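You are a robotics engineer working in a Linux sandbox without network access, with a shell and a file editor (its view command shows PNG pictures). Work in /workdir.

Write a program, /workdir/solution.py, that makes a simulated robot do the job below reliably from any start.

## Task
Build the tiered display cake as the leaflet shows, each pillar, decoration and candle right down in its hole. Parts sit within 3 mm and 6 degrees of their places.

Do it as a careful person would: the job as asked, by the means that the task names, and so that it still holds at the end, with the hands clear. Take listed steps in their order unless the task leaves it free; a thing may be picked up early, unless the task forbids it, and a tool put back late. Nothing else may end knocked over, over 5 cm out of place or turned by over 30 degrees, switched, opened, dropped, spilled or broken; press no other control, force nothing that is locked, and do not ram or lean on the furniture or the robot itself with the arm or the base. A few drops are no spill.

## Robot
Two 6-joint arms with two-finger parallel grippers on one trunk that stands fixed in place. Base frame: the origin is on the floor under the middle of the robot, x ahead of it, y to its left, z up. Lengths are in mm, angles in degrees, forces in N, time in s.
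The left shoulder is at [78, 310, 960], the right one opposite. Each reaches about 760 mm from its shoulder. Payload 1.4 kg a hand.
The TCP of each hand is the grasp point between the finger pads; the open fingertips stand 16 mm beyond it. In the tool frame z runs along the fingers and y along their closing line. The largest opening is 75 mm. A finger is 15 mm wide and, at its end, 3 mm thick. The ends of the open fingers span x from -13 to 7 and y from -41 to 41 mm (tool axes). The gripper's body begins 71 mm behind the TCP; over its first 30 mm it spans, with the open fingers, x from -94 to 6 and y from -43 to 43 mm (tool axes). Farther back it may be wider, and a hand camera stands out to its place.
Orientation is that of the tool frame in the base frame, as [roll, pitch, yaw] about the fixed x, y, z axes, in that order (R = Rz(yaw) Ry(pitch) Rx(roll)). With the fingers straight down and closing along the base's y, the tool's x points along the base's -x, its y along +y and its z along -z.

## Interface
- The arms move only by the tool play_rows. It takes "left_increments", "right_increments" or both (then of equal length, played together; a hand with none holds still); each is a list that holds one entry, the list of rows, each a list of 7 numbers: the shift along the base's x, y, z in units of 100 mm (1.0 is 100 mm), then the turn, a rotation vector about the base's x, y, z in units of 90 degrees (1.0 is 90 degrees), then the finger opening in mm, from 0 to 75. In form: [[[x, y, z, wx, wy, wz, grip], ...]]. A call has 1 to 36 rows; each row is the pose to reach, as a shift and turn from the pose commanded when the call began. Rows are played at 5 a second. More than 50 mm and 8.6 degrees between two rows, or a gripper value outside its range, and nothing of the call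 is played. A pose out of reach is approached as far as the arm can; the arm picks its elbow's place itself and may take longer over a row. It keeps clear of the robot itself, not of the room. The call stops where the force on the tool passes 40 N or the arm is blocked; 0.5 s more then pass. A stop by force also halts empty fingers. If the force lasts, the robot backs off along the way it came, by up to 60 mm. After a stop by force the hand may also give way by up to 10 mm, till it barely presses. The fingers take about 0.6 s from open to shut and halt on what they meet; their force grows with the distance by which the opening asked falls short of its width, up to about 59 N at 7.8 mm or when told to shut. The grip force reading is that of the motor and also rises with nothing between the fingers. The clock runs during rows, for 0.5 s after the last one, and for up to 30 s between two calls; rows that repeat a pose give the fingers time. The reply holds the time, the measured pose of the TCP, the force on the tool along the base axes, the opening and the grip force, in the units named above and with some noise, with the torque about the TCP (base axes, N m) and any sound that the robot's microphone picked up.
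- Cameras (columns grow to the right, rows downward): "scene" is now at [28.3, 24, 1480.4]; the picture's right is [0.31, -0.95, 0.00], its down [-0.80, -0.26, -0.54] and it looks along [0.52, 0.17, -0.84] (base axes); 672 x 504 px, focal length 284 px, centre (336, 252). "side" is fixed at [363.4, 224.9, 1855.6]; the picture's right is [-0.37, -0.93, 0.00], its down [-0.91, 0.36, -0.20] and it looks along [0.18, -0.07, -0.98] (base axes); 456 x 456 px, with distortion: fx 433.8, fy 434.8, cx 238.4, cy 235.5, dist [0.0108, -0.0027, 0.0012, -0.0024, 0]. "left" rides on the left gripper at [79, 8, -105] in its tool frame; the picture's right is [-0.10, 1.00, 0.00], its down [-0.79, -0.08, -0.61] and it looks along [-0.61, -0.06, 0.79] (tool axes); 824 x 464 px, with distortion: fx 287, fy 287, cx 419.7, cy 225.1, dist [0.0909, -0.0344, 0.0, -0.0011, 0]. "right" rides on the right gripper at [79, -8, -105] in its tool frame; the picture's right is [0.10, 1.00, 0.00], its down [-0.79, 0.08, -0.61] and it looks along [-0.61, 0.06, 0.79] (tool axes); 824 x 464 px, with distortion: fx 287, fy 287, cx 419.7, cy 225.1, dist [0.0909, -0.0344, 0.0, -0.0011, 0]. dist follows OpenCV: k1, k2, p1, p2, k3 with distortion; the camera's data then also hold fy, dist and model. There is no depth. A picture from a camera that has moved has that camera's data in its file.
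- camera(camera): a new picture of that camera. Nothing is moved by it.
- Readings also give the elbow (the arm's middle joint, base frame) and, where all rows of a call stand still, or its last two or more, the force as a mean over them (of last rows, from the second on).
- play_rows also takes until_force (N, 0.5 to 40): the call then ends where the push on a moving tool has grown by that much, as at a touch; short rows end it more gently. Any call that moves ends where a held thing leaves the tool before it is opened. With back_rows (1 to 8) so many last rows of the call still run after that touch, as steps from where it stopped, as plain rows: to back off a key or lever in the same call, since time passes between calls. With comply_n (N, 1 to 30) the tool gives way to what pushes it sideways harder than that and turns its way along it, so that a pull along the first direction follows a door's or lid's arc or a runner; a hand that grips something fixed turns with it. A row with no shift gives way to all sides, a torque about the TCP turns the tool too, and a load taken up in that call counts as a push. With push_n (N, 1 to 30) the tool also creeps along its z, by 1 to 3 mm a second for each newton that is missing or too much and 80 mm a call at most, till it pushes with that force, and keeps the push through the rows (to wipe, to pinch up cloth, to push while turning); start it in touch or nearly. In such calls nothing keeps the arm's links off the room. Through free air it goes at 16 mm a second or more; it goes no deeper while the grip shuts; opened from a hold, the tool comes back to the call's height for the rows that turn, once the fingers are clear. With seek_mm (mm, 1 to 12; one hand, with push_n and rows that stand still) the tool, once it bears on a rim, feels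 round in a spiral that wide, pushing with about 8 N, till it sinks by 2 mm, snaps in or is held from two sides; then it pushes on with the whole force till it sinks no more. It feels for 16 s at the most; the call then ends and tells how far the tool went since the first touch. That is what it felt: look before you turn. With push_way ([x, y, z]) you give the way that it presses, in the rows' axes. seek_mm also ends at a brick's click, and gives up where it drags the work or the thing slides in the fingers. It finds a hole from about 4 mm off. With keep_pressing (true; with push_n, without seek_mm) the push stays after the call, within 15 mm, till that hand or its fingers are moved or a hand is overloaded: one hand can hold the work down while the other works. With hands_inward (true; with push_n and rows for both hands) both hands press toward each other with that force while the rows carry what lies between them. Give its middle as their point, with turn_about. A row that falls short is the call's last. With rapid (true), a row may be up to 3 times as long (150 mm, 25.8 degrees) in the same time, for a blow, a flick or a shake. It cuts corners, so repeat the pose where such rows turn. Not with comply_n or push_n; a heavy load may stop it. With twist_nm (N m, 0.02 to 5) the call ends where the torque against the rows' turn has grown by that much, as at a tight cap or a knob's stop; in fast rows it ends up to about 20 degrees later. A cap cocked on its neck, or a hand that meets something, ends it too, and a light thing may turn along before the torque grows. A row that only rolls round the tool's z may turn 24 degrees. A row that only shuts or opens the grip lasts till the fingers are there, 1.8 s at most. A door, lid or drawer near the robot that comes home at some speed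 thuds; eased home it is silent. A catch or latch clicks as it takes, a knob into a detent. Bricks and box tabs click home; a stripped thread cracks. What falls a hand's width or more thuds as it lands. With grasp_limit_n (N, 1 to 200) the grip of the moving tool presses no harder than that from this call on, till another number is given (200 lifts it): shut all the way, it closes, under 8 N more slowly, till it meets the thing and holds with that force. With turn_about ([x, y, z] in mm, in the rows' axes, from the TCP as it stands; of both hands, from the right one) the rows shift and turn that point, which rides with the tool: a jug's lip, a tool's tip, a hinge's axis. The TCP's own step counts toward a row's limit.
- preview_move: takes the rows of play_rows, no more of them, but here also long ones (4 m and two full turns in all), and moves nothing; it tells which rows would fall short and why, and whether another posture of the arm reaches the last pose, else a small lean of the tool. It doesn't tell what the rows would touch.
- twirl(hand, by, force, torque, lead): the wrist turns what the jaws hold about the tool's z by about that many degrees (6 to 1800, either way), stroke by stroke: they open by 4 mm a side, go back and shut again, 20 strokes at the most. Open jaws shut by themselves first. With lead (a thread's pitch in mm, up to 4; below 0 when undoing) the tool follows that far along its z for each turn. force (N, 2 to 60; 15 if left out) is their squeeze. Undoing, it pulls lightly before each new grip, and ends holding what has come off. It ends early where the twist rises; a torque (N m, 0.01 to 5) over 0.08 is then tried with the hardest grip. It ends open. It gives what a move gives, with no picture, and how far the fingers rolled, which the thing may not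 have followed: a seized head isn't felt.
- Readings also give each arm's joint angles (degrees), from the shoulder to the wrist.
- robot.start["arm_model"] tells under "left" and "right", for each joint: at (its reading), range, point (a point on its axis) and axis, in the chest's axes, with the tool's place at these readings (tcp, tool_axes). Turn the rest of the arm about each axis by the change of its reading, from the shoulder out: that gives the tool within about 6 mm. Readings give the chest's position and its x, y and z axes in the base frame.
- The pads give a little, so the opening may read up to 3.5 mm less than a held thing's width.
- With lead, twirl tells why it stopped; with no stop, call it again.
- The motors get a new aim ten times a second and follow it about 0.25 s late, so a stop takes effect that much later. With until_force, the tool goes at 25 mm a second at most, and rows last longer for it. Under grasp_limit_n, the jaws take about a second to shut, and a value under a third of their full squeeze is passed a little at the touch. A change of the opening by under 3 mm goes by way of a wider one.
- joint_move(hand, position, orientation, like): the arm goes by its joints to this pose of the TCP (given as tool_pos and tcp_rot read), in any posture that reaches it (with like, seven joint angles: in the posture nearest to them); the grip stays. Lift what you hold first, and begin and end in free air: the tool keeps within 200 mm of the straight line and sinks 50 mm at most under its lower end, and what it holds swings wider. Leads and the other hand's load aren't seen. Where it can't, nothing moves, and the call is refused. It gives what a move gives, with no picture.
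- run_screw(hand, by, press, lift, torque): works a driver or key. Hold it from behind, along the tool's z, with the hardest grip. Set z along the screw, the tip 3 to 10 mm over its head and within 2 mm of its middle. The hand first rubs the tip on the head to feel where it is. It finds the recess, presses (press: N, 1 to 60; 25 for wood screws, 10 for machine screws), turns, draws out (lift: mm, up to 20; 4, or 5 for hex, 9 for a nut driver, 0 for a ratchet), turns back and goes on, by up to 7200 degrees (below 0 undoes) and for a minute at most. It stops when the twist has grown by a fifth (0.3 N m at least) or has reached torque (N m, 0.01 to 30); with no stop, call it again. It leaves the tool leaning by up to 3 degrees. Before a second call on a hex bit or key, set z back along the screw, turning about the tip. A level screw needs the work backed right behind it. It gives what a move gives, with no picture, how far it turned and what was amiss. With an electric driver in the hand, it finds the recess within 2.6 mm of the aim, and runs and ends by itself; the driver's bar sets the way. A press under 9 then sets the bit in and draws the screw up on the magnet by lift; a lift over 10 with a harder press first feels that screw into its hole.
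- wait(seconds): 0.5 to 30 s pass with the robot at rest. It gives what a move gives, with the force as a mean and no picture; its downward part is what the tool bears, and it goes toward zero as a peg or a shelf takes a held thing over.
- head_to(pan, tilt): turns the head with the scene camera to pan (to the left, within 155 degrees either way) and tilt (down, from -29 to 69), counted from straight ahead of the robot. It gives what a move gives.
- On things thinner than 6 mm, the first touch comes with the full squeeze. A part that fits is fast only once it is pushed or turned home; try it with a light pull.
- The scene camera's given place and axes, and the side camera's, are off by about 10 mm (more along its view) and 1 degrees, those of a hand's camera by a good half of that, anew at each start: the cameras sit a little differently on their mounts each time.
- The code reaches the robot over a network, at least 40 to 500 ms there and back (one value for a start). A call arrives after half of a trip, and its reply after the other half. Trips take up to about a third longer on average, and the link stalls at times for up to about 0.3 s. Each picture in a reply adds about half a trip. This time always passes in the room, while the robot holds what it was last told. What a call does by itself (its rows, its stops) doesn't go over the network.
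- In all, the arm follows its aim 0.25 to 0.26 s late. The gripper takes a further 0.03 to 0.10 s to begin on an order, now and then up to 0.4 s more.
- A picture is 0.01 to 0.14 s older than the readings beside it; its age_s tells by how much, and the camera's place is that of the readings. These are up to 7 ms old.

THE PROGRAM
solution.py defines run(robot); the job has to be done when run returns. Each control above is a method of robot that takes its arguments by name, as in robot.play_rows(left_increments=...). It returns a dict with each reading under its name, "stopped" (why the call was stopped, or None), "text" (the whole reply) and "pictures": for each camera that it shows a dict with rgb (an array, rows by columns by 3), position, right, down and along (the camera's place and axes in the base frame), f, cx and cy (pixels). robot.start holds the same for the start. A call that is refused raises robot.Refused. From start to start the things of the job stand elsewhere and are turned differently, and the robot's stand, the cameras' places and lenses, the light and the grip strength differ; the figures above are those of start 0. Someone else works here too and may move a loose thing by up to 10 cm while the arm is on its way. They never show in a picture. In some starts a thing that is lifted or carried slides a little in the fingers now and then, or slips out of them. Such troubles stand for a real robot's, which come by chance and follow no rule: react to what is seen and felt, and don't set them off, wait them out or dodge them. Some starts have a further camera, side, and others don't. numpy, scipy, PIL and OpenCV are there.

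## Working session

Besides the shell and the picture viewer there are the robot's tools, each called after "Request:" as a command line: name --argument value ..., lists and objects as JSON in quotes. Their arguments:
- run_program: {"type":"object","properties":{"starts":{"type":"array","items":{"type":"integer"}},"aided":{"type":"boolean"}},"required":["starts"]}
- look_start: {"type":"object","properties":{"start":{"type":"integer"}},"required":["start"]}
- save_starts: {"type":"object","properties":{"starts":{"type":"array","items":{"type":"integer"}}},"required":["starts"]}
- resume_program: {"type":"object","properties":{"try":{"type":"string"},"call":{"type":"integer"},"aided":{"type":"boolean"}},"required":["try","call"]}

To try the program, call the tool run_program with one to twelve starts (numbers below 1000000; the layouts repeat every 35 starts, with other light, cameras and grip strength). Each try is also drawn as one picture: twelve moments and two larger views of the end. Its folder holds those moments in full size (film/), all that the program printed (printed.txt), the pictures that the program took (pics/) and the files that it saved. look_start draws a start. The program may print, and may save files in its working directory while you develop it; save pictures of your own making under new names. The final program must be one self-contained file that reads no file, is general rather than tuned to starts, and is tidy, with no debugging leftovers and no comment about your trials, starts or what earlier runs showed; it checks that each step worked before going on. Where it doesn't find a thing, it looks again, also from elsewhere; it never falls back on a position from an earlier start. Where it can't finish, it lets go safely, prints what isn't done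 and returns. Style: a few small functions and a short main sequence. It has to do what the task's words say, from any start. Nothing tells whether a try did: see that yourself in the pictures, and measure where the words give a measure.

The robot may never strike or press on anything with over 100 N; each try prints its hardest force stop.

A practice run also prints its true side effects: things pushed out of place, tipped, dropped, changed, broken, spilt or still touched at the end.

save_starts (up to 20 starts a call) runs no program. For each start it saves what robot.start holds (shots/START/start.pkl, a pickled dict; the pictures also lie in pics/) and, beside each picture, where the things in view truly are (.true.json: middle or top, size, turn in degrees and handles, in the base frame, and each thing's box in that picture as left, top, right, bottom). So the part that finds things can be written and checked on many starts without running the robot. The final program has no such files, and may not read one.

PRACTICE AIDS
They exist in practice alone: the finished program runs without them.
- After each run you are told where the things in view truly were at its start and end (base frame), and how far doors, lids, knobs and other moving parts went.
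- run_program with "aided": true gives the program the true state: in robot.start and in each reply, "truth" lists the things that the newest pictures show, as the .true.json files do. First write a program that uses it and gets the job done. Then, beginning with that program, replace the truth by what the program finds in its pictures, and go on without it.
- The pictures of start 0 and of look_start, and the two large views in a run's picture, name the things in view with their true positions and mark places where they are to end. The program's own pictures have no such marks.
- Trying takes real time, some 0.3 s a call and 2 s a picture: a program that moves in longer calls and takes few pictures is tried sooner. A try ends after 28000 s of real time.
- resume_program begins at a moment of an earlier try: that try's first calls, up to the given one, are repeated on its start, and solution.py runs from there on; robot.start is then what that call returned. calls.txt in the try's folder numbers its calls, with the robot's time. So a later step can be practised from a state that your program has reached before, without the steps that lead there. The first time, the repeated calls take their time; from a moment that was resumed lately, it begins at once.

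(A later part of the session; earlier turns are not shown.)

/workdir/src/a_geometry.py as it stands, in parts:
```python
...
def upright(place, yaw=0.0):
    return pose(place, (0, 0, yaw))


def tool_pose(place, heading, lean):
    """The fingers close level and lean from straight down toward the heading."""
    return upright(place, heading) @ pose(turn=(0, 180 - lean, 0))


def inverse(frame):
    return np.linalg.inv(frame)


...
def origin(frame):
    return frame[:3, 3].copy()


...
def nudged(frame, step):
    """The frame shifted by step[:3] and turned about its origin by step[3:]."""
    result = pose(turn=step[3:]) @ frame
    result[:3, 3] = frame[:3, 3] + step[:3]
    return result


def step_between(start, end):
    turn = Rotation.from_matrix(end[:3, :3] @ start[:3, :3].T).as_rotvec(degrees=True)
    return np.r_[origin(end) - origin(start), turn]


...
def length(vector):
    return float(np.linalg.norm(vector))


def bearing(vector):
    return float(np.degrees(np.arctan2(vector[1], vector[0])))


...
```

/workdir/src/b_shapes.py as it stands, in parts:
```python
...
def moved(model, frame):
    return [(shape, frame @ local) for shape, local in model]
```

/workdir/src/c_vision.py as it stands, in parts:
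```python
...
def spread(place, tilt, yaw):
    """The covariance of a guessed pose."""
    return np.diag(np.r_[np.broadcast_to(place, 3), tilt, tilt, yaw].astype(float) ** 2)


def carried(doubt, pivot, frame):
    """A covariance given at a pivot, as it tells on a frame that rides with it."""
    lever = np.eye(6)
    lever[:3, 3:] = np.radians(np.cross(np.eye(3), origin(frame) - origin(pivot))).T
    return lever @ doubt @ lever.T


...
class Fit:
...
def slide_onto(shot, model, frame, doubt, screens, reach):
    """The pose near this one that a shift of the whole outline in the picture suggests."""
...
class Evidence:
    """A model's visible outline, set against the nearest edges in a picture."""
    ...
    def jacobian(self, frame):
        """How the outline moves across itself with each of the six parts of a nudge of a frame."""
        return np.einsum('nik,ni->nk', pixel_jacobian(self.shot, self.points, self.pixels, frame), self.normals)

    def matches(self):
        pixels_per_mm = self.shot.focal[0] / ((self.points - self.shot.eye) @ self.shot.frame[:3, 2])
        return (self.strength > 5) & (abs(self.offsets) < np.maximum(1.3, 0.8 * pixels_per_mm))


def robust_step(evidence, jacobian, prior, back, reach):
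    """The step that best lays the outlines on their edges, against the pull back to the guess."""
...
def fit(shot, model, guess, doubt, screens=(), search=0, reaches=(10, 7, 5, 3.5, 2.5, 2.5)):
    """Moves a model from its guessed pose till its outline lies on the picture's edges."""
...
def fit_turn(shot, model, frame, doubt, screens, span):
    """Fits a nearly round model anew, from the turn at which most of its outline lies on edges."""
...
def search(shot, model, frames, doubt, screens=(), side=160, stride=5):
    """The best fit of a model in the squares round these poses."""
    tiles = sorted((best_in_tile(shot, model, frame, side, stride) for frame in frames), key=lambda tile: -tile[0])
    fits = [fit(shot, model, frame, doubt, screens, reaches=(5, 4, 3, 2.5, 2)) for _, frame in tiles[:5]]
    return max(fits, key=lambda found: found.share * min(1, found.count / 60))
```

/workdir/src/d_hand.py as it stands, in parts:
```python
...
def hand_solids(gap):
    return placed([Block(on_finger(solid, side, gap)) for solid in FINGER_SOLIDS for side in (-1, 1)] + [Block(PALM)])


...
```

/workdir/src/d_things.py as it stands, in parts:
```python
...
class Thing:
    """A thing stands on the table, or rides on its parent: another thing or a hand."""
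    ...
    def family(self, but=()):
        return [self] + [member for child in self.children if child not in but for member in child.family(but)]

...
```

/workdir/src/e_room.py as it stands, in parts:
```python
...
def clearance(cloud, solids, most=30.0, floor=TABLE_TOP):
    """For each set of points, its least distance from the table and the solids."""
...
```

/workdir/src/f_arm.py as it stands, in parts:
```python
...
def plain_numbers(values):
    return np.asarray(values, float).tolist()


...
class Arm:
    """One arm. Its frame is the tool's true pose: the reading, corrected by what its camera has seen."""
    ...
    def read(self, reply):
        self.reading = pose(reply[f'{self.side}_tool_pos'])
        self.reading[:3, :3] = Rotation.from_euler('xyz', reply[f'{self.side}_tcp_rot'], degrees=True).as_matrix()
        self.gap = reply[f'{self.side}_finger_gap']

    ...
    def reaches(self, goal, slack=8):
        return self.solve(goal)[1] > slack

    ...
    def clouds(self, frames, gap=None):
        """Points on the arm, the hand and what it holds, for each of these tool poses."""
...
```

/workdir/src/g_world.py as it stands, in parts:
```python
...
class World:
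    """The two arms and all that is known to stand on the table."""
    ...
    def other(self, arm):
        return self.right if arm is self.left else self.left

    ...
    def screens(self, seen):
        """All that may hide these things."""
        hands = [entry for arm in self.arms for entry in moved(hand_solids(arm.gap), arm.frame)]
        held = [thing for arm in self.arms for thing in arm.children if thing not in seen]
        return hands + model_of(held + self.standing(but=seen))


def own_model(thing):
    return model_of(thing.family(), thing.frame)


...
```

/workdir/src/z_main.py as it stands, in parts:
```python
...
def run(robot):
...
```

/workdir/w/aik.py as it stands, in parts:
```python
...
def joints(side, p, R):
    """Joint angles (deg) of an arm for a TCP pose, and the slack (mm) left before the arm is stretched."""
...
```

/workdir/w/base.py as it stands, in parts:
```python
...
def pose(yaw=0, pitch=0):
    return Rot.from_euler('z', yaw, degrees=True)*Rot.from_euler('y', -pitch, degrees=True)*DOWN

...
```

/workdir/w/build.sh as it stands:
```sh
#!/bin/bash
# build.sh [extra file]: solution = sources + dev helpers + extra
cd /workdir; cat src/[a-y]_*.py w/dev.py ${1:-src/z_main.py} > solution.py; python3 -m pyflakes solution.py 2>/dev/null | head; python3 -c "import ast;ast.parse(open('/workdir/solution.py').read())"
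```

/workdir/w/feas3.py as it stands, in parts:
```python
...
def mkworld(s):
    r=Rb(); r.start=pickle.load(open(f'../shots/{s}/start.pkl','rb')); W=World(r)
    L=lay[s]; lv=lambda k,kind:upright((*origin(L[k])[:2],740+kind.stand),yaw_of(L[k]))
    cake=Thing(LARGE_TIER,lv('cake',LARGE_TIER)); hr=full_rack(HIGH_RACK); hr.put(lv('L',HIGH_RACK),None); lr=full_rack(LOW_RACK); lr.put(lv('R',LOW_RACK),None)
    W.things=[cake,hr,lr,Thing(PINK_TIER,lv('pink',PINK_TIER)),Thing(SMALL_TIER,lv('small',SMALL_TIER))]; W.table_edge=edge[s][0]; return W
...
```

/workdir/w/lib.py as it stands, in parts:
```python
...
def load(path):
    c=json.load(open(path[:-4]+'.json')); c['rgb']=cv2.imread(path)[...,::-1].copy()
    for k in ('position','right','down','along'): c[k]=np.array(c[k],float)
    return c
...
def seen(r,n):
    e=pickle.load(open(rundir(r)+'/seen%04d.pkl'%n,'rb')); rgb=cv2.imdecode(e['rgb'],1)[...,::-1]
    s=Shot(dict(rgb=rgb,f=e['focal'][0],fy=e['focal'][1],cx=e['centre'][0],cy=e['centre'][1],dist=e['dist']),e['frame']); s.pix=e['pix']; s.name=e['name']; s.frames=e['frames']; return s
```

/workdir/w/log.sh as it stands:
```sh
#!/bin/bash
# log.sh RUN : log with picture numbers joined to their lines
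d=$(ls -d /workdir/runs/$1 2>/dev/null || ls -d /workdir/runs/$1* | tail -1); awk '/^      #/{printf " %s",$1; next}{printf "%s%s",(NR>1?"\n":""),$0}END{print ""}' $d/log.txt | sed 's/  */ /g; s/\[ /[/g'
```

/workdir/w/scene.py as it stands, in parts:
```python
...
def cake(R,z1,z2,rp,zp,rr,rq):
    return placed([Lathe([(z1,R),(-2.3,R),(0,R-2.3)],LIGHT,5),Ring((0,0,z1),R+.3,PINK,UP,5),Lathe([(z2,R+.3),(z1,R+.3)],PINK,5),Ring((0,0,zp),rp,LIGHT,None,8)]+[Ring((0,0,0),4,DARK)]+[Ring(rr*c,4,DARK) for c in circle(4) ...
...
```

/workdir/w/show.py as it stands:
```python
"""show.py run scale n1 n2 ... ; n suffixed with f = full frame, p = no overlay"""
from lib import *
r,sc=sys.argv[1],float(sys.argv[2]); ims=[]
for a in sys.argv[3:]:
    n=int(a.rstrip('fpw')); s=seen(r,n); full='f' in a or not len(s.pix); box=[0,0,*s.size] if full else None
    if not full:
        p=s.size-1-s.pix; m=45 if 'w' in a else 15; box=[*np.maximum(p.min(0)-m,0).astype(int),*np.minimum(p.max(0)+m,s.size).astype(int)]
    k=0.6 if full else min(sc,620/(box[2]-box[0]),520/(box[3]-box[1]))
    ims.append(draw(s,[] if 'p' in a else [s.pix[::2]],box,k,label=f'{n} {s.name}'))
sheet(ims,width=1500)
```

```bash
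cd /workdir; cat > w/stat1.py <<'E'
import glob,re,sys,numpy as np
np.set_printoptions(suppress=True,precision=1,linewidth=200)
out={}
for f in sorted(glob.glob('/workdir/runs/%s*/log.txt'%sys.argv[1])):
    side=None;k=0;last=None;poor=False
    for l in open(f):
        w=l.split()
        if l.startswith('PLAN'): side='left' if ' left ' in l else 'right'; k=-1; kind=w[1]
        if 'side view' in l: k=0
        if w and w[0]=='moved' and w[1]==side and k>=0:
            v=np.array(re.search(r'\[(.*)\]',l).group(1).split(),float); out.setdefault((min(k,5),side),[]).append(v)
            if k==1 and np.linalg.norm(v[:3])>2.5: print(f.split('/')[3],kind,side,v)
        if w and w[0]=='tip': k+=1
for k in sorted(out): a=np.array(out[k]); print(k,len(a),a.mean(0),a.std(0),abs(a).max(0))
E
python3 w/stat1.py 024; grep -h calib runs/024*/log.txt
```

```text
(0, 'left') 76 [ 0. -0. -0.  0. -0.  0.] [0.1 0.1 0.2 0.1 0.1 0.1] [0.6 0.5 1.2 0.8 0.6 0.3]
(0, 'right') 3 [ 0.  -0.1  0.   0.   0.   0. ] [0.1 0.2 0.  0.  0.  0. ] [0.1 0.3 0.  0.1 0.  0. ]
(1, 'left') 70 [-0.2 -0.3  0.  -0.   0.  -0. ] [0.5 0.8 0.5 0.1 0.1 0.1] [1.6 2.  1.6 0.3 0.4 0.4]
(1, 'right') 3 [-0.9 -0.1 -0.3  0.1  0.1  0.1] [0.4 0.2 0.6 0.2 0.2 0.1] [1.3 0.3 1.  0.4 0.4 0.2]
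(2, 'left') 66 [ 0.2 -0.1  0.2  0.  -0.  -0. ] [0.4 0.4 0.4 0.1 0.1 0.1] [1.8 1.1 1.1 0.2 0.4 0.3]
(2, 'right') 3 [ 0.1 -0.3  0.1  0.2 -0.1 -0.1] [0.2 0.2 1.2 0.2 0.  0.1] [0.3 0.6 1.7 0.4 0.2 0.3]
(3, 'left') 68 [-0.1 -0.   0.1 -0.  -0.  -0. ] [0.3 0.5 0.5 0.1 0.1 0.1] [1.5 1.3 1.4 0.6 0.4 0.5]
(3, 'right') 3 [-0.4  0.1 -1.2  0.  -0.2  0.1] [0.6 0.1 0.5 0.2 0.2 0.2] [1.1 0.2 1.6 0.2 0.5 0.3]
(4, 'left') 67 [-0.  -0.  -0.3  0.   0.  -0. ] [0.3 0.5 0.4 0.1 0.1 0.1] [0.9 2.  1.  0.7 0.5 0.4]
(4, 'right') 3 [ 0.1 -0.2  0.  -0.2  0.  -0. ] [0.3 0.5 0.8 0.1 0.1 0. ] [0.5 0.8 1.1 0.3 0.1 0.1]
(5, 'left') 129 [ 0.  -0.1 -0.   0.   0.  -0. ] [0.3 0.4 0.6 0.1 0.1 0.1] [1.8 1.4 1.5 0.3 0.3 0.4]
(5, 'right') 1 [ 0.2  0.1  0.8  0.2 -0.1 -0.1] [0. 0. 0. 0. 0. 0.] [0.2 0.1 0.8 0.2 0.1 0.1]
calib left 0.99 [ 1.0  1.2  5.8 -0.2 -0.0 -0.0]
calib right 0.93 [ 6.5 -4.2  0.4 -0.6 -0.0 -0.1]
calib left 0.96 [ 0.2  3.8  0.4 -0.2  0.1  0.2]
calib right 0.99 [ 2.4 -1.7  4.7  0.1 -0.5 -0.0]
calib left 0.97 [ 5.9  4.1 -3.5  0.1 -0.1 -0.1]
calib right 0.94 [-8.6 -7.2  4.4  0.6 -0.6 -0.4]
calib left 0.98 [-1.8  4.0  1.2  0.1 -0.2 -0.1]
calib right 1.00 [-2.5  6.7  7.9  0.0  0.5  0.0]
calib left 0.99 [ 9.0  0.3 -3.4  0.1 -0.6 -0.1]
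calib right 0.98 [-9.2  3.1  3.0  0.1 -0.4 -0.1]
calib left 0.99 [-8.1  2.0 20.6  0.2  0.1  0.1]
calib right 0.96 [ 1.5 -0.1 -5.9  0.2 -0.2 -0.3]
```

```bash
cd /workdir; for s in 1 2 5 7 8 10; do grep -B1 "gripped bell" runs/024_start$s/log.txt | tr -s ' ' | tr '\n' ' '; echo; done; grep -h "gripped rose" runs/024*/log.txt | awk '{printf "%s ",$3}'; echo;  grep -h "gripped pillar" runs/024*/log.txt | tr -s ' ' | cut -c16- | tr '\n' ' '; w/log.sh 024_start10 | tail -32 | grep -v moved | cut -c1-160
```

```text
 grasp miss [-0.6 -0.4 -0.7 0.0 0.2 -0.0]  gripped bell 24.10 [ 2.0 1.0 3.2 -0.1 -0.7 0.1] 14.40 --  grasp miss [ 0.8 -0.4 0.9 -0.1 -0.1 -0.0]  gripped bell 23.70 [ 1.6 -0.4 2.2 -0.2 -0.4 0.0] 15.20 
 grasp miss [ 1.0 0.1 0.6 -0.0 -0.3 -0.1]  gripped bell 22.10 [ 2.1 1.0 2.1 0.3 -0.5 0.2] 14.40 --  grasp miss [-0.1 0.6 -0.0 -0.0 0.0 0.1]  gripped bell 22.60 [ 1.8 -2.1 3.4 -0.2 -0.7 -0.3] 14.90 
 grasp miss [-0.2 -0.3 -0.1 -0.2 0.0 -0.0]  gripped bell 24.70 [ 2.0 0.7 2.2 0.4 -0.3 0.1] 15.60 --  grasp miss [-0.1 -0.1 -0.3 0.0 0.1 -0.1]  gripped bell 23.50 [ 1.8 -1.0 3.0 -0.3 -0.4 -0.0] 15.00 
 grasp miss [-0.8 -0.1 -1.4 -0.1 0.3 0.1]  gripped bell 31.50 [-0.8 0.0 -0.4 -0.0 0.1 -0.1] 15.10 --  grasp miss [-0.1 0.6 -0.3 -0.0 0.0 0.0]  gripped bell 22.20 [ 3.6 0.4 2.5 0.3 -0.8 0.1] 15.10 --  grasp miss [-0.6 -0.1 -1.1 -0.0 0.2 -0.0]  gripped bell 22.40 [ 2.9 -1.2 4.7 -0.3 -0.8 0.0] 15.00 
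 grasp miss [-0.9 -0.7 -0.7 -0.0 0.1 0.0]  gripped bell 24.20 [ 2.1 1.1 2.7 0.2 -0.7 -0.1] 13.60 --  grasp miss [ 0.1 0.9 0.9 0.1 -0.1 0.0]  gripped bell 23.00 [ 1.2 -1.8 2.1 -0.3 -0.4 -0.2] 15.60 
 grasp miss [ 0.7 -0.1 1.5 0.1 -0.4 -0.0]  gripped bell 23.40 [ 1.6 0.0 1.1 0.1 -0.5 0.1] 14.50 --  grasp miss [-0.2 0.9 -1.3 -0.0 0.3 0.1]  gripped bell 23.70 [ 3.0 -1.1 3.8 -0.3 -0.7 -0.1] 14.30 
30.10 29.80 30.00 29.70 30.10 30.10 30.50 29.40 29.90 30.00 30.00 30.00 30.40 30.10 
 21.70 [ 0.0 -0.1 0.1 0.0 0.0 0.0] 15.40  21.60 [-0.2 0.2 0.0 -0.0 0.1 0.1] 15.40  21.50 [ 0.2 -0.1 0.1 0.1 -0.1 0.0] 14.30  21.80 [-0.8 -0.2 -0.3 -0.1 0.2 0.1] 16.20  21.90 [ 0.1 0.7 0.0 0.0 -0.0 0.1] 15.10  21.40 [-0.2 0.1 -0.1 0.0 0.0 0.0] 15.80  21.60 [ 0.0 -0.2 0.0 0.0 0.0 0.0] 14.50  22.00 [ 0.1 -0.1 0.1 0.0 0.0 0.0] 15.20  21.50 [ 0.5 0.3 0.5 0.1 -0.1 0.0] 16.00  20.80 [0.1 0.1 0.1 0.0 0.0 0.0] 15.50  20.90 [-0.2 0.3 0.0 -0.1 -0.0 0.0] 14.80  21.00 [ 0.1 -0.1 0.1 0.0 0.0 0.0] 16.10  21.60 [ 0.3 0.1 0.2 0.1 -0.1 -0.0] 15.20  21.40 [-0.1 0.3 0.0 0.0 0.0 0.0] 15.00  21.20 [-0.5 0.1 0.0 -0.1 0.1 0.0] 14.70  22.00 [ 0.2 -0.2 0.0 0.1 -0.1 0.0] 14.30  21.10 [ 0.1 -0.2 -0.1 0.0 0.0 0.0] 14.70  20.80 [-0.1 0.0 0.0 0.0 0.0 0.0] 14.80  20.80 [0.1 0.2 0.1 0.0 0.0 0.0] 15.50  22.10 [ 0.0 -0.2 0.0 0.0 0.0 0.0] 15.10  21.50 [-0.1 0.3 0.0 0.0 -0.1 0.0] 15.10  21.10 [-0.9 -0.3 -0.3 -0.1 0.2 -0.0] 18.80  20.80 [-0.1 -0.1 -0.1 0.0 -0.0 0.1] 19.30  21.10 [ 0.2 -0.2 0.1 -0.1 -0.0 -0.1] 17.00  tip [4.0 -6.3 34.7] tilt [-1.2 -0.4 -0.0]
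 settle [0.6 -5.0 4.6 -1.1 -0.3 -0.1]
 settle [-4.9 3.5 -14.3 1.2 2.1 0.0]
 settle [-5.5 2.9 -16.0 1.6 1.3 0.1]
 adjust l/large tier 0.65(401) l/rose 0.70(47) r/large tier 0.13(519) r/rose 0.22(46) #272 #273
POOR
 in hand [0.1 -0.2 0.3 -0.1 0.0 0.0] [(0.75, 48), (0.79, 57)]
 sight left large tier [-0.0 -0.0 0.1 -0.0 -0.1 -0.0] share 0.69 401
 sight right large tier [-0.2 6.2 8.6 0.2 -0.7 -3.5] share 0.23 503 #274
 adjust l/large tier 0.66(401) l/rose 0.73(48) r/large tier 0.14(518) r/rose 0.18(49) #275 #276
POOR
 tip [-2.3 2.5 11.8] tilt [1.8 1.4 -0.3]
TROUBLE the rose could not be brought over its place
CHECK trouble call 442 sim 1165.60 real 1235 cpu 151
 travel right [230.0 -530.0 1050.0] rise 30 0 spare 0.0 [24.0 30.0] 34
 travel left [472.0 212.3 881.2] rise 0 0 spare 3.0 [7.5 25.0] 6
 side view 193 1.11
 travel right [349.6 192.9 889.6] rise 0 60 spare 1.5 [30.0 24.6] 34
 in hand [0.0 -0.0 -0.0 -0.1 -0.0 0.0] [(0.78, 55), (0.82, 56)]
 sight left large tier [-4.0 4.6 -2.2 0.5 0.0 13.6] share 0.16 308 #277
 sight right large tier [-3.8 4.8 3.1 0.6 -0.6 -0.3] share 0.19 524 #278
TROUBLE the large tier is not where it was
CHECK trouble call 448 sim 1187.50 real 1266 cpu 153
 travel right [230.0 -530.0 1050.0] rise 0 60 spare 0.7 [29.2 30.0] 34
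 travel left [293.3 202.2 1030.0] rise 0 0 spare 12.0 [30.0 30.0] 31
 sight left large tier [-10.4 -3.2 3.2 -1.5 -0.1 4.1] share 0.81 832
```

```bash
cd /workdir/w; python3 show.py 024_start7 3 70f 71f 84w 233f; cp a.png b.png; w=1; python3 show.py 024_start7 4 2w 4w; python3 - <<'E'
import cv2,numpy as np
a=cv2.imread('a.png');b=cv2.imread('b.png');W=max(a.shape[1],b.shape[1])
cv2.imwrite('a.png',np.vstack([np.pad(x,((0,0),(0,W-x.shape[1]),(0,0))) for x in (a,b)]))
E
```

```text
(no output)
```

View /workdir/w/a.png

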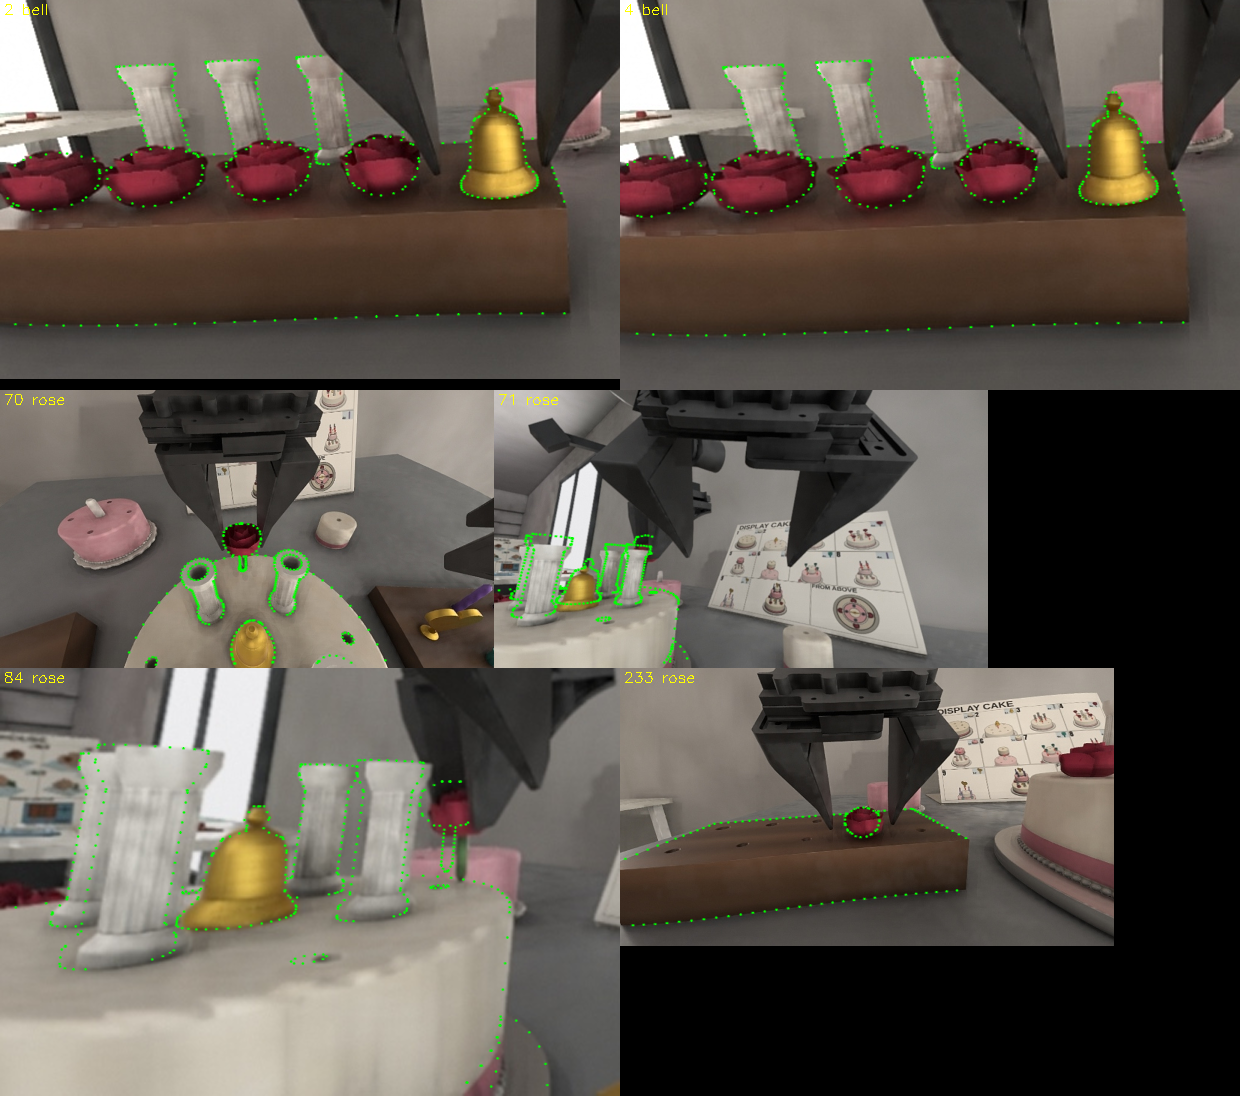

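```bash
cd /workdir/w; cat feas3.py; cat > cases.py <<'E'
"""test cases: pictures with a known world"""
from lib import *
import re
KINDS={k.name:k for k in list(globals().values()) if isinstance(k,Kind)}
def restore(path):
    st=pickle.load(open(path,'rb')); W=World.__new__(World); W.robot=None; W.arms=[]
    for d in st['arms']:
        a=Arm.__new__(Arm); vars(a).update(d,robot=None,children=[]); W.arms.append(a)
    W.left,W.right=W.arms=tuple(W.arms); every=[Thing(KINDS[n]) for n,_,_ in st['things']]
    for t,(n,l,p) in zip(every,st['things']):
        t.local=l; t.parent=None if p is None else getattr(W,p) if isinstance(p,str) else every[p]
        if t.parent: t.parent.children.append(t)
    W.things=[every[i] for i in st['roots']]; vars(W).update(st['rest']); return W
def cases(prefix):
    for d in sorted(glob.glob(f'/workdir/runs/{prefix}*')):
        L=open(d+'/log.txt').read().splitlines()
        for i,l in enumerate(L):
            if l.startswith('SEATED') and L[i+1].startswith('CHECK') and L[i-2].strip().startswith('#'):
                call=int(re.search(r'call (\d+)',L[i+1]).group(1)); adj=L[i-3]
                for k,m in enumerate(re.finditer(r'([lr])/large tier ([\d.]+)',adj)):
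                    if float(m.group(2))>0.55:
                        W=restore(d+'/state%04d.pkl'%call); n=int(L[i-2+k].strip()[1:])
                        yield os.path.basename(d),n,W,(W.left if m.group(1)=='l' else W.right),seen(os.path.basename(d),n),k==0
E
cat > t3.py <<'E'
from cases import *
C=list(cases('024')); print(len(C))
r,n,W,arm,s,lead=C[5]; cake=W.things[0]; model=own_model(cake); scr=W.screens(cake.family())
import cProfile
cProfile.run('for _ in range(3): fit(s,model,cake.frame,spread(8,3,3),scr,search=40)','/tmp/p')
import pstats; pstats.Stats('/tmp/p').sort_stats('cumtime').print_stats(14)
E
python3 t3.py | cut -c1-130
```

```text
from lib import *
lay=pickle.load(open('lay.pkl','rb')); edge=pickle.load(open('edge.pkl','rb'))
class Rb: pass
def mkworld(s):
    r=Rb(); r.start=pickle.load(open(f'../shots/{s}/start.pkl','rb')); W=World(r)
    L=lay[s]; lv=lambda k,kind:upright((*origin(L[k])[:2],740+kind.stand),yaw_of(L[k]))
    cake=Thing(LARGE_TIER,lv('cake',LARGE_TIER)); hr=full_rack(HIGH_RACK); hr.put(lv('L',HIGH_RACK),None); lr=full_rack(LOW_RACK); lr.put(lv('R',LOW_RACK),None)
    W.things=[cake,hr,lr,Thing(PINK_TIER,lv('pink',PINK_TIER)),Thing(SMALL_TIER,lv('small',SMALL_TIER))]; W.table_edge=edge[s][0]; return W
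if __name__=='__main__':
  for s in map(int,sys.argv[1:]):
    W=mkworld(s); cake,hr,lr,pink,small=W.things; t0=time.time(); line='%2d'%s
    def do(kind,parent,show=True,only=None):
        global line
        places=sorted(parent.kind.places[kind],key=lambda p:-length(apply(parent.frame,p)-W.left.base))
        for k,p in enumerate(places):
            parts=[t for t in W.standing() if t.kind is kind and t.root is not cake]
            if only is not None and k not in only: parts[0].put(parent.frame@pose(p),parent); continue
            pl=best_plan(W,W.arms,parts,parent,p); pl.part.put(parent.frame@pl.seat,parent)
            line+=' |%s%s %.0f/%.0f l%d'%(kind.name[-6:-3],pl.arm.side[0].upper(),pl.note[3],pl.note[4],pl.note[0])
    do(BELL,cake); wp=working_place(W,cake); line+=' '+str(wp[:2].round()); cake.put(upright(wp,yaw_of(cake.frame)),None)
    do(PILLAR,cake,only=()); do(ROSE,cake,only=(0,)); do(PINK_TIER,cake); do(SMALL_TIER,pink); do(HOLDER,pink)
    for h in sorted([c for c in pink.children if c.kind is HOLDER],key=lambda h:-length(origin(h.frame)-W.left.base)): do(CANDLE,h)
    do(HEART,small); print(line,'%.0fs'%(time.time()-t0),flush=True)
98
Mon Dec 21 22:14:31 2026    /tmp/p

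         141330 function calls in 0.500 seconds

   Ordered by: cumulative time
   List reduced from 171 to 14 due to restriction <14>

   ncalls  tottime  percall  cumtime  percall filename:lineno(function)
        1    0.000    0.000    0.500    0.500 {built-in method builtins.exec}
        1    0.000    0.000    0.499    0.499 <string>:1(<module>)
        3    0.001    0.000    0.499    0.166 src:432(fit)
       21    0.012    0.001    0.334    0.016 src:311(visible_outline)
       18    0.000    0.000    0.323    0.018 src:404(__init__)
      126    0.024    0.000    0.139    0.001 src:177(outline)
        3    0.001    0.000    0.127    0.042 src:391(slide_onto)
       21    0.032    0.002    0.122    0.006 src:298(hidden)
      336    0.058    0.000    0.087    0.000 src:192(hides)
        3    0.032    0.011    0.068    0.023 src:351(best_shift)
       18    0.004    0.000    0.040    0.002 src:339(find_edges)
       48    0.001    0.000    0.040    0.001 src:292(colours)
      210    0.028    0.000    0.037    0.000 src:270(project)
```

```bash
cd /workdir/w; cat > t3.py <<'E'
from cases import *
import multiprocessing as mp
C=list(cases('024'))
def fit2(shot, model, guess, doubt, screens=(), search=0, reaches=(10, 7, 5, 3.5, 2.5, 2.5),start=None):
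    start=guess if start is None else start
    frame = slide_onto(shot, model, start, doubt, screens, search) if search else start
    for reach in reaches:
        seen = Evidence(shot, moved(model, frame), screens, reach)
        if len(seen.points) < 12:
            return Fit(guess, 0.0, 0)
        step = robust_step([seen], seen.jacobian(frame), np.linalg.inv(doubt), step_between(frame, guess), reach)
        frame = nudged(frame, step)
    return Fit(frame, seen.matches().mean(), len(seen.points))
def old(s,m,g,D,scr,arm):
    D=carried(spread(6,1.5,2),arm,g)
    f=fit(s,m,g,D,scr,search=27); return fit_turn(s,m,f.frame,D,scr,10)
def a1(s,m,g,D,scr,arm): return fit2(s,m,g,D,scr,70,(18,14,10,7,5,3.5,2.5,2.5))
def a2(s,m,g,D,scr,arm):
    f=fit2(s,m,g,D,scr,70,(18,14,10,7,5,3.5,2.5,2.5)); return fit_turn(s,m,f.frame,D,scr,12)
def a3(s,m,g,D,scr,arm,n=5):
    best=fit2(s,m,g,D,scr,70,(18,14,10,7,5,3.5,2.5,2.5)); rng=np.random.default_rng(0)
    for k in range(n):
        if best.share>0.8: break
        f=fit2(s,m,g,D,scr,70 if best.share<0.4 else 40,(14,10,7,5,3.5,2.5,2.5),start=nudged(best.frame if best.share>0.4 else g,rng.multivariate_normal(np.zeros(6),D*0.6)))
        if f.share>best.share: best=f
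    return best
ALG=dict(old=old,a1=a1,a2=a2,a3=a3)
def work(i):
    r,n,W,arm,s,lead=C[i]; cake=W.things[0]; model=own_model(cake); scr=W.screens(cake.family())
    ref=fit(s,model,cake.frame,spread(4,1.5,1.5),scr,reaches=(5,3.5,2.5,2.5,2.5))
    rng=np.random.default_rng(i); out=[]; true=s.frame.copy()
    for k in range(2):
        err=np.r_[rng.normal(0,9,3),rng.normal(0,2.7,3)]; A=nudged(arm.frame,err); M=A@inverse(arm.frame)
        s.frame=M@true; scr2=moved(hand_solids(arm.gap),A)+moved(hand_solids(W.other(arm).gap),W.other(arm).frame)
        g=cake.frame@upright((0,0,0),rng.normal(0,2)); D=carried(spread(9,2.7,3.2),A,g); row={}
        for name,alg in ALG.items():
            t=time.process_time(); f=alg(s,model,g,D,scr2,A); e=step_between(M@ref.frame,f.frame)
            row[name]=(length(e[:3])<3 and length(e[3:])<1.5,f.share,time.process_time()-t,e)
        out.append((r,n,lead,ref.share,ref.count,row))
    return out
with mp.Pool(2) as p: R=sum(p.map(work,range(len(C))),[])
for name in ALG: print(name,np.mean([x[5][name][0] for x in R]),np.mean([x[5][name][2] for x in R]))
for x in R:
    if not x[5]['a3'][0]: print(x[:3],'%.2f'%x[3],x[4],'%.2f'%x[5]['a3'][1],x[5]['a3'][3])
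E
OMP_NUM_THREADS=1 OPENBLAS_NUM_THREADS=1 timeout 560 python3 t3.py
```

```text
old 0.8112244897959183 0.377690513688776
a1 0.9438775510204082 0.2378313467704073
a2 0.9540816326530612 0.4848763935255095
a3 0.9693877551020408 0.8156518402244884
('024_start1', 111, True) 0.77 445 0.33 [ 2.46 -3.56  4.44 -1.73  0.4   2.82]
('024_start1', 162, False) 0.74 606 0.78 [ 2.28  2.45 -0.09  0.39 -0.54 -1.09]
('024_start1', 252, True) 0.71 214 0.83 [-2.82  3.19  0.83  0.74  1.1  -2.41]
('024_start1', 252, True) 0.71 214 0.82 [-1.11  3.06  0.82  0.67  0.52 -2.07]
('024_start1', 264, True) 0.77 260 0.76 [-2.55 -5.22  0.44 -1.4   0.86  1.96]
('024_start2', 14, False) 0.84 624 0.80 [-0.09 -0.02  0.09 -0.2  -0.09 -3.43]
```

```bash
cd /workdir; cat > w/x.py <<'E'
def run(robot):
    W=World(robot); rng=np.random.default_rng(1); out=[]
    while len(out)<420:
        arm=W.arms[len(out)%2]; sg=np.sign(arm.base[1])
        p=np.array([rng.uniform(220,420),-sg*rng.uniform(-200,280),rng.uniform(840,1060)])
        T=tool_pose(p,bearing(p-arm.base)+rng.uniform(-70,70),rng.uniform(15,65))
        if not arm.reaches(T,10): continue
        c=arm.clouds([T])[0]
        if np.hypot(c[:,0],c[:,1]*0.7).min()>260: continue
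        row=plain_numbers([*step_between(arm.command,T)/np.repeat([100,90],3),75])
        r=robot.preview_move(**{arm.side+'_increments':[[row]]})
        out.append((arm.side,T,r['text']))
    pickle.dump(out,open('probe.pkl','wb'))
E
w/build.sh w/x.py
```

```text
(no output)
```

Request:
run_program --starts '[0]'

```text
start 0: the program ran to its end; ended at 152 s after 420 calls; force stops 0; side effects: none; picture: runs/025_start0/film.png
truly, at the start (base frame, mm): large cake tier middle [548.0, 180.0, 781.0], turned -94.0 degrees; cake pillar middle [504.0, 609.0, 796.0], turned -92.0 degrees; sugar rose middle [448.0, 611.0, 781.0], turned -92.0 degrees; candle holder middle [478.0, -231.0, 765.0], turned -91.0 degrees; cake candle middle [534.0, -232.0, 780.0], turned -91.0 degrees; cake pillar middle [503.0, 559.0, 796.0], turned -92.0 degrees; sugar rose middle [447.0, 561.0, 781.0], turned -92.0 degrees; candle holder middle [479.0, -181.0, 765.0], turned -91.0 degrees; cake candle middle [535.0, -182.0, 780.0], turned -91.0 degrees; cake pillar middle [501.0, 509.0, 796.0], turned -92.0 degrees; sugar rose middle [445.0, 511.0, 781.0], turned -92.0 degrees; candle holder middle [480.0, -131.0, 765.0], turned -91.0 degrees; cake candle middle [536.0, -132.0, 780.0], turned -91.0 degrees; cake pillar middle [500.0, 459.0, 796.0], turned -92.0 degrees; sugar rose middle [444.0, 461.0, 781.0], turned -92.0 degrees; candle holder middle [481.0, -81.0, 765.0], turned -91.0 degrees
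truly, at the end (base frame, mm): large cake tier middle [548.0, 180.0, 781.0], turned -94.0 degrees; cake pillar middle [504.0, 609.0, 796.0], turned -92.0 degrees; sugar rose middle [448.0, 611.0, 781.0], turned -92.0 degrees; candle holder middle [478.0, -231.0, 765.0], turned -91.0 degrees; cake candle middle [534.0, -232.0, 780.0], turned -91.0 degrees; cake pillar middle [503.0, 559.0, 796.0], turned -92.0 degrees; sugar rose middle [447.0, 561.0, 781.0], turned -92.0 degrees; candle holder middle [479.0, -181.0, 765.0], turned -91.0 degrees; cake candle middle [535.0, -182.0, 780.0], turned -91.0 degrees; cake pillar middle [501.0, 509.0, 796.0], turned -92.0 degrees; sugar rose middle [445.0, 511.0, 781.0], turned -92.0 degrees; candle holder middle [480.0, -131.0, 765.0], turned -91.0 degrees; cake candle middle [536.0, -132.0, 780.0], turned -91.0 degrees; cake pillar middle [500.0, 459.0, 796.0], turned -92.0 degrees; sugar rose middle [444.0, 461.0, 781.0], turned -92.0 degrees; candle holder middle [481.0, -81.0, 765.0], turned -91.0 degrees
```

```bash
cd /workdir/w; cat > t2.py <<'E'
from feas3 import *
import collections,re
P=pickle.load(open('../runs/025_start0/probe.pkl','rb')); W=mkworld(0)
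print(collections.Counter(re.sub(r'[\d.]+','#',t)[:150] for _,_,t in P).most_common(6))
C=np.array([getattr(W,s).clouds([T])[0] for s,T,_ in P]); bad=np.array(['body' in t for _,_,t in P]); print(bad.sum())
res=[]
for x in range(-20,120,20):
  for d,w,r in product((0,40),(0,40,80,120),(40,80,120)):
    for lo,hi in ((700,1000),(700,1100),(700,1500)):
        c=clearance(C,[(pose((-x,0,0)),[(d,w,r,lo,hi)])],300,floor=0); th=c[bad].max(); res.append(((c[~bad]<=th).sum(),x,d,w,r,lo,hi,round(th)))
print(sorted(res)[:8])
E
python3 t2.py
```

```text
[('every row is in reach', 365), ('left hand would fall short: row # (row #: the arm would meet the other arm; short by # mm and # degrees; no clear posture reaches the last pose from h', 42), ("left hand would fall short: row # (row #: the arm would meet the robot's body; short by # mm and # degrees; no clear posture reaches the last pose fro", 5), ('left hand would fall short: row # (row #: the arm would meet the other arm; short by # mm and # degrees; another posture of the arm reaches the last p', 3), ("right hand would fall short: row # (row #: the arm would meet the robot's body; short by # mm and # degrees; no clear posture reaches the last pose fr", 3), ("left hand would fall short: row # (row #: the arm would meet the robot's body; short by # mm and # degrees; another posture of the arm reaches the las", 2)]
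10
[(np.int64(35), 100, 40, 120, 120, 700, 1000, -81), (np.int64(40), 80, 40, 120, 120, 700, 1000, -70), (np.int64(45), 20, 40, 120, 120, 700, 1000, -25), (np.int64(45), 60, 0, 120, 120, 700, 1000, -25), (np.int64(48), 100, 40, 120, 80, 700, 1000, -48), (np.int64(49), 60, 40, 120, 120, 700, 1000, -50), (np.int64(49), 100, 0, 120, 120, 700, 1000, -50), (np.int64(50), -20, 0, 120, 120, 700, 1100, 24)]
```

```bash
cd /workdir/w; cat > t2.py <<'E'
from feas3 import *
import collections,re
P=pickle.load(open('../runs/025_start0/probe.pkl','rb')); W=mkworld(0)
for s,T,t in P:
    if 'body' in t:
        a=getattr(W,s); c=a.clouds([T])[0]; k=np.hypot(c[:,0],c[:,1]*0.5).argmin(); print(s,origin(T),a.joints(T).round(),c[k].round(),k,len(c),re.search('short by.*?mm',t).group(0))
print()
ok=[(s,T) for s,T,t in P if 'every' in t]
r=[]
for s,T in ok:
    a=getattr(W,s); c=a.clouds([T])[0]; d=np.hypot(c[:,0],c[:,1]*0.5); r.append((d.min(),s,origin(T),a.joints(T).round(),c[d.argmin()].round(),d.argmin()))
for x in sorted(r,key=lambda x:x[0])[:10]: print(x)
E
python3 t2.py
```

```text
left [251.68 104.2  902.82] [-56. -33. 145.  11.  21. -15.] [  96.  157. 1021.] 484 616 short by 145.0 mm
left [291.44  96.99 855.09] [-61.  -2. 145. -15.  45. -30.] [115.  89. 956.] 484 616 short by 49.0 mm
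left [257.12 156.29 855.61] [-47. -27. 145.  14.  21. -22.] [  65.  242. 1124.] 592 616 short by 138.0 mm
left [323.84 139.34 841.12] [-52.   4. 141.  -4.  50. -43.] [  64.  238. 1223.] 571 616 short by 51.0 mm
right [ 230.72 -105.31  854.33] [ 54. -26. 145. -20. -10.   6.] [  82. -197.  958.] 499 616 short by 23.0 mm
left [ 295.47 -136.9   852.03] [-75.  40.  77.  36.  53. -58.] [  84.   73. 1138.] 577 616 short by 55.0 mm
right [318.12 -45.13 855.18] [ 65.  21. 108.  39. -61.  77.] [  89. -159. 1174.] 577 616 short by 23.0 mm
left [229.36 -64.19 873.68] [-82.  20. 106.  27.  56. -58.] [  60.   29. 1090.] 598 616 short by 27.0 mm
right [263.05 224.85 852.52] [ 74.  40.  82.   6. -22.  16.] [  86.  -78. 1136.] 577 616 short by 32.0 mm
left [257.9  -73.25 856.67] [-77.  26.  97.  34.  51. -62.] [  73.   84. 1140.] 584 616 short by 31.0 mm

(np.float64(74.9185161857614), 'left', array([258.36, -57.75, 939.23]), array([-79.,  21.,  88.,  56.,  62., -73.]), array([  71.,   48., 1158.]), np.int64(591))
(np.float64(74.99560750025795), 'left', array([ 246.28, -100.84,  962.61]), array([-79.,  21.,  79.,  55.,  52., -60.]), array([  72.,   40., 1179.]), np.int64(591))
(np.float64(76.2939087126977), 'left', array([ 228.95, -194.  ,  892.12]), array([-79.,  36.,  71.,  38.,  34., -39.]), array([  74.,   34., 1144.]), np.int64(584))
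(np.float64(79.95076952024297), 'right', array([235.42,  34.46, 886.82]), array([ 72.,  13., 102.,  43., -35.,  54.]), array([ 80.,  14., 920.]), np.int64(556))
(np.float64(80.72372000787539), 'left', array([ 239.69,   -4.33, 1009.42]), array([-72.,  12.,  74.,  87.,  40., -79.]), array([  81.,   -7., 1042.]), np.int64(556))
(np.float64(82.44262962222766), 'right', array([247.74, 107.71, 912.73]), array([ 77.,  17., 102.,  18., -42.,  35.]), array([  73.,  -77., 1141.]), np.int64(591))
(np.float64(82.4678323114765), 'right', array([225.01, -92.86, 978.57]), array([ 64., -14., 105.,  71., -32.,  59.]), array([  71.,  -84., 1024.]), np.int64(556))
(np.float64(82.90490926285828), 'right', array([246.73, 186.88, 973.29]), array([ 77.,  30.,  64.,  48., -35.,  36.]), array([  79.,  -53., 1182.]), np.int64(584))
(np.float64(88.17886781974775), 'right', array([244.32,  62.55, 920.74]), array([ 74.,  22.,  82.,  63., -41.,  70.]), array([ 86.,  41., 948.]), np.int64(544))
(np.float64(88.90670123849264), 'right', array([ 252.42,  198.76, 1047.73]), array([ 75.,  40.,  29.,  75., -30.,  34.]), array([  81.,  -72., 1181.]), np.int64(577))
```

```bash
cd /workdir; for s in 1 7 8; do echo $s; w/log.sh 024_start$s | awk '/side view/{f=1} f&&/sight right large/{print; f=0}' | cut -c24-90 | head -12; done
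```

```text
1
 [-9.3 21.6 19.6 2.7 -1.5 -0.9] share 0.85 516
 [0.2 17.2 15.8 2.7 -5.1 -1.2] share 0.88 562
 [0.7 20.6 19.5 2.3 -4.2 -0.2] share 0.85 632
 [1.3 19.0 20.9 2.9 -4.9 -0.1] share 0.73 669
 [3.2 20.0 16.2 2.7 -4.8 0.6] share 0.72 872
 [-0.8 17.3 19.7 1.8 -4.3 0.9] share 0.65 792
 [2.5 20.2 24.8 1.9 -5.2 1.5] share 0.71 814
 [-5.5 22.6 16.8 2.9 -1.7 1.3] share 0.71 875
 [5.3 25.0 20.1 2.9 -4.7 0.9] share 0.75 1161
 [6.5 21.5 21.1 2.1 -4.8 0.8] share 0.61 1073
 [-7.9 5.0 -4.3 0.8 0.8 -1.0] share 0.95 220
 [9.2 23.0 22.6 1.7 -3.2 0.4] share 0.76 571
7
 [-6.0 5.4 2.5 -3.2 -0.7 2.6] share 0.80 390
 [-0.8 8.2 -2.3 -1.1 -3.9 2.7] share 0.78 476
 [1.4 7.2 -1.7 -1.1 -3.5 3.7] share 0.77 585
 [-1.4 9.4 -4.6 -1.5 -3.7 5.0] share 0.68 629
 [0.7 16.0 9.4 0.0 -4.0 3.7] share 0.75 597
 [-0.2 0.5 -6.9 -1.2 -2.3 3.0] share 0.44 787 #69
 [-0.0 6.3 -7.9 -2.9 -2.6 0.5] share 0.51 767 #130
 [-1.4 1.7 -7.7 -2.8 -2.3 5.8] share 0.51 729 #151
 [-1.5 1.7 -6.7 -1.1 -2.5 5.9] share 0.48 737 #172
 [-3.6 9.9 -10.4 -2.6 -2.9 4.3] share 0.59 928 #204
 [3.0 10.6 6.8 -3.0 -1.2 3.8] share 0.58 781 #221
8
 [-3.8 11.6 17.0 4.2 -1.4 1.7] share 0.28 513 #3
 [-9.2 8.7 29.8 5.4 2.3 1.4] share 0.79 609
 [-8.2 5.8 11.8 2.3 0.7 1.1] share 0.16 530 #41
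 [-8.1 15.0 23.6 4.5 2.9 0.4] share 0.79 817
 [-4.9 17.2 9.4 7.8 1.8 0.7] share 0.65 777
 [-8.7 6.0 16.5 2.0 1.6 8.4] share 0.17 737 #100
 [-8.5 8.5 10.1 2.0 0.7 6.8] share 0.19 739 #156
```

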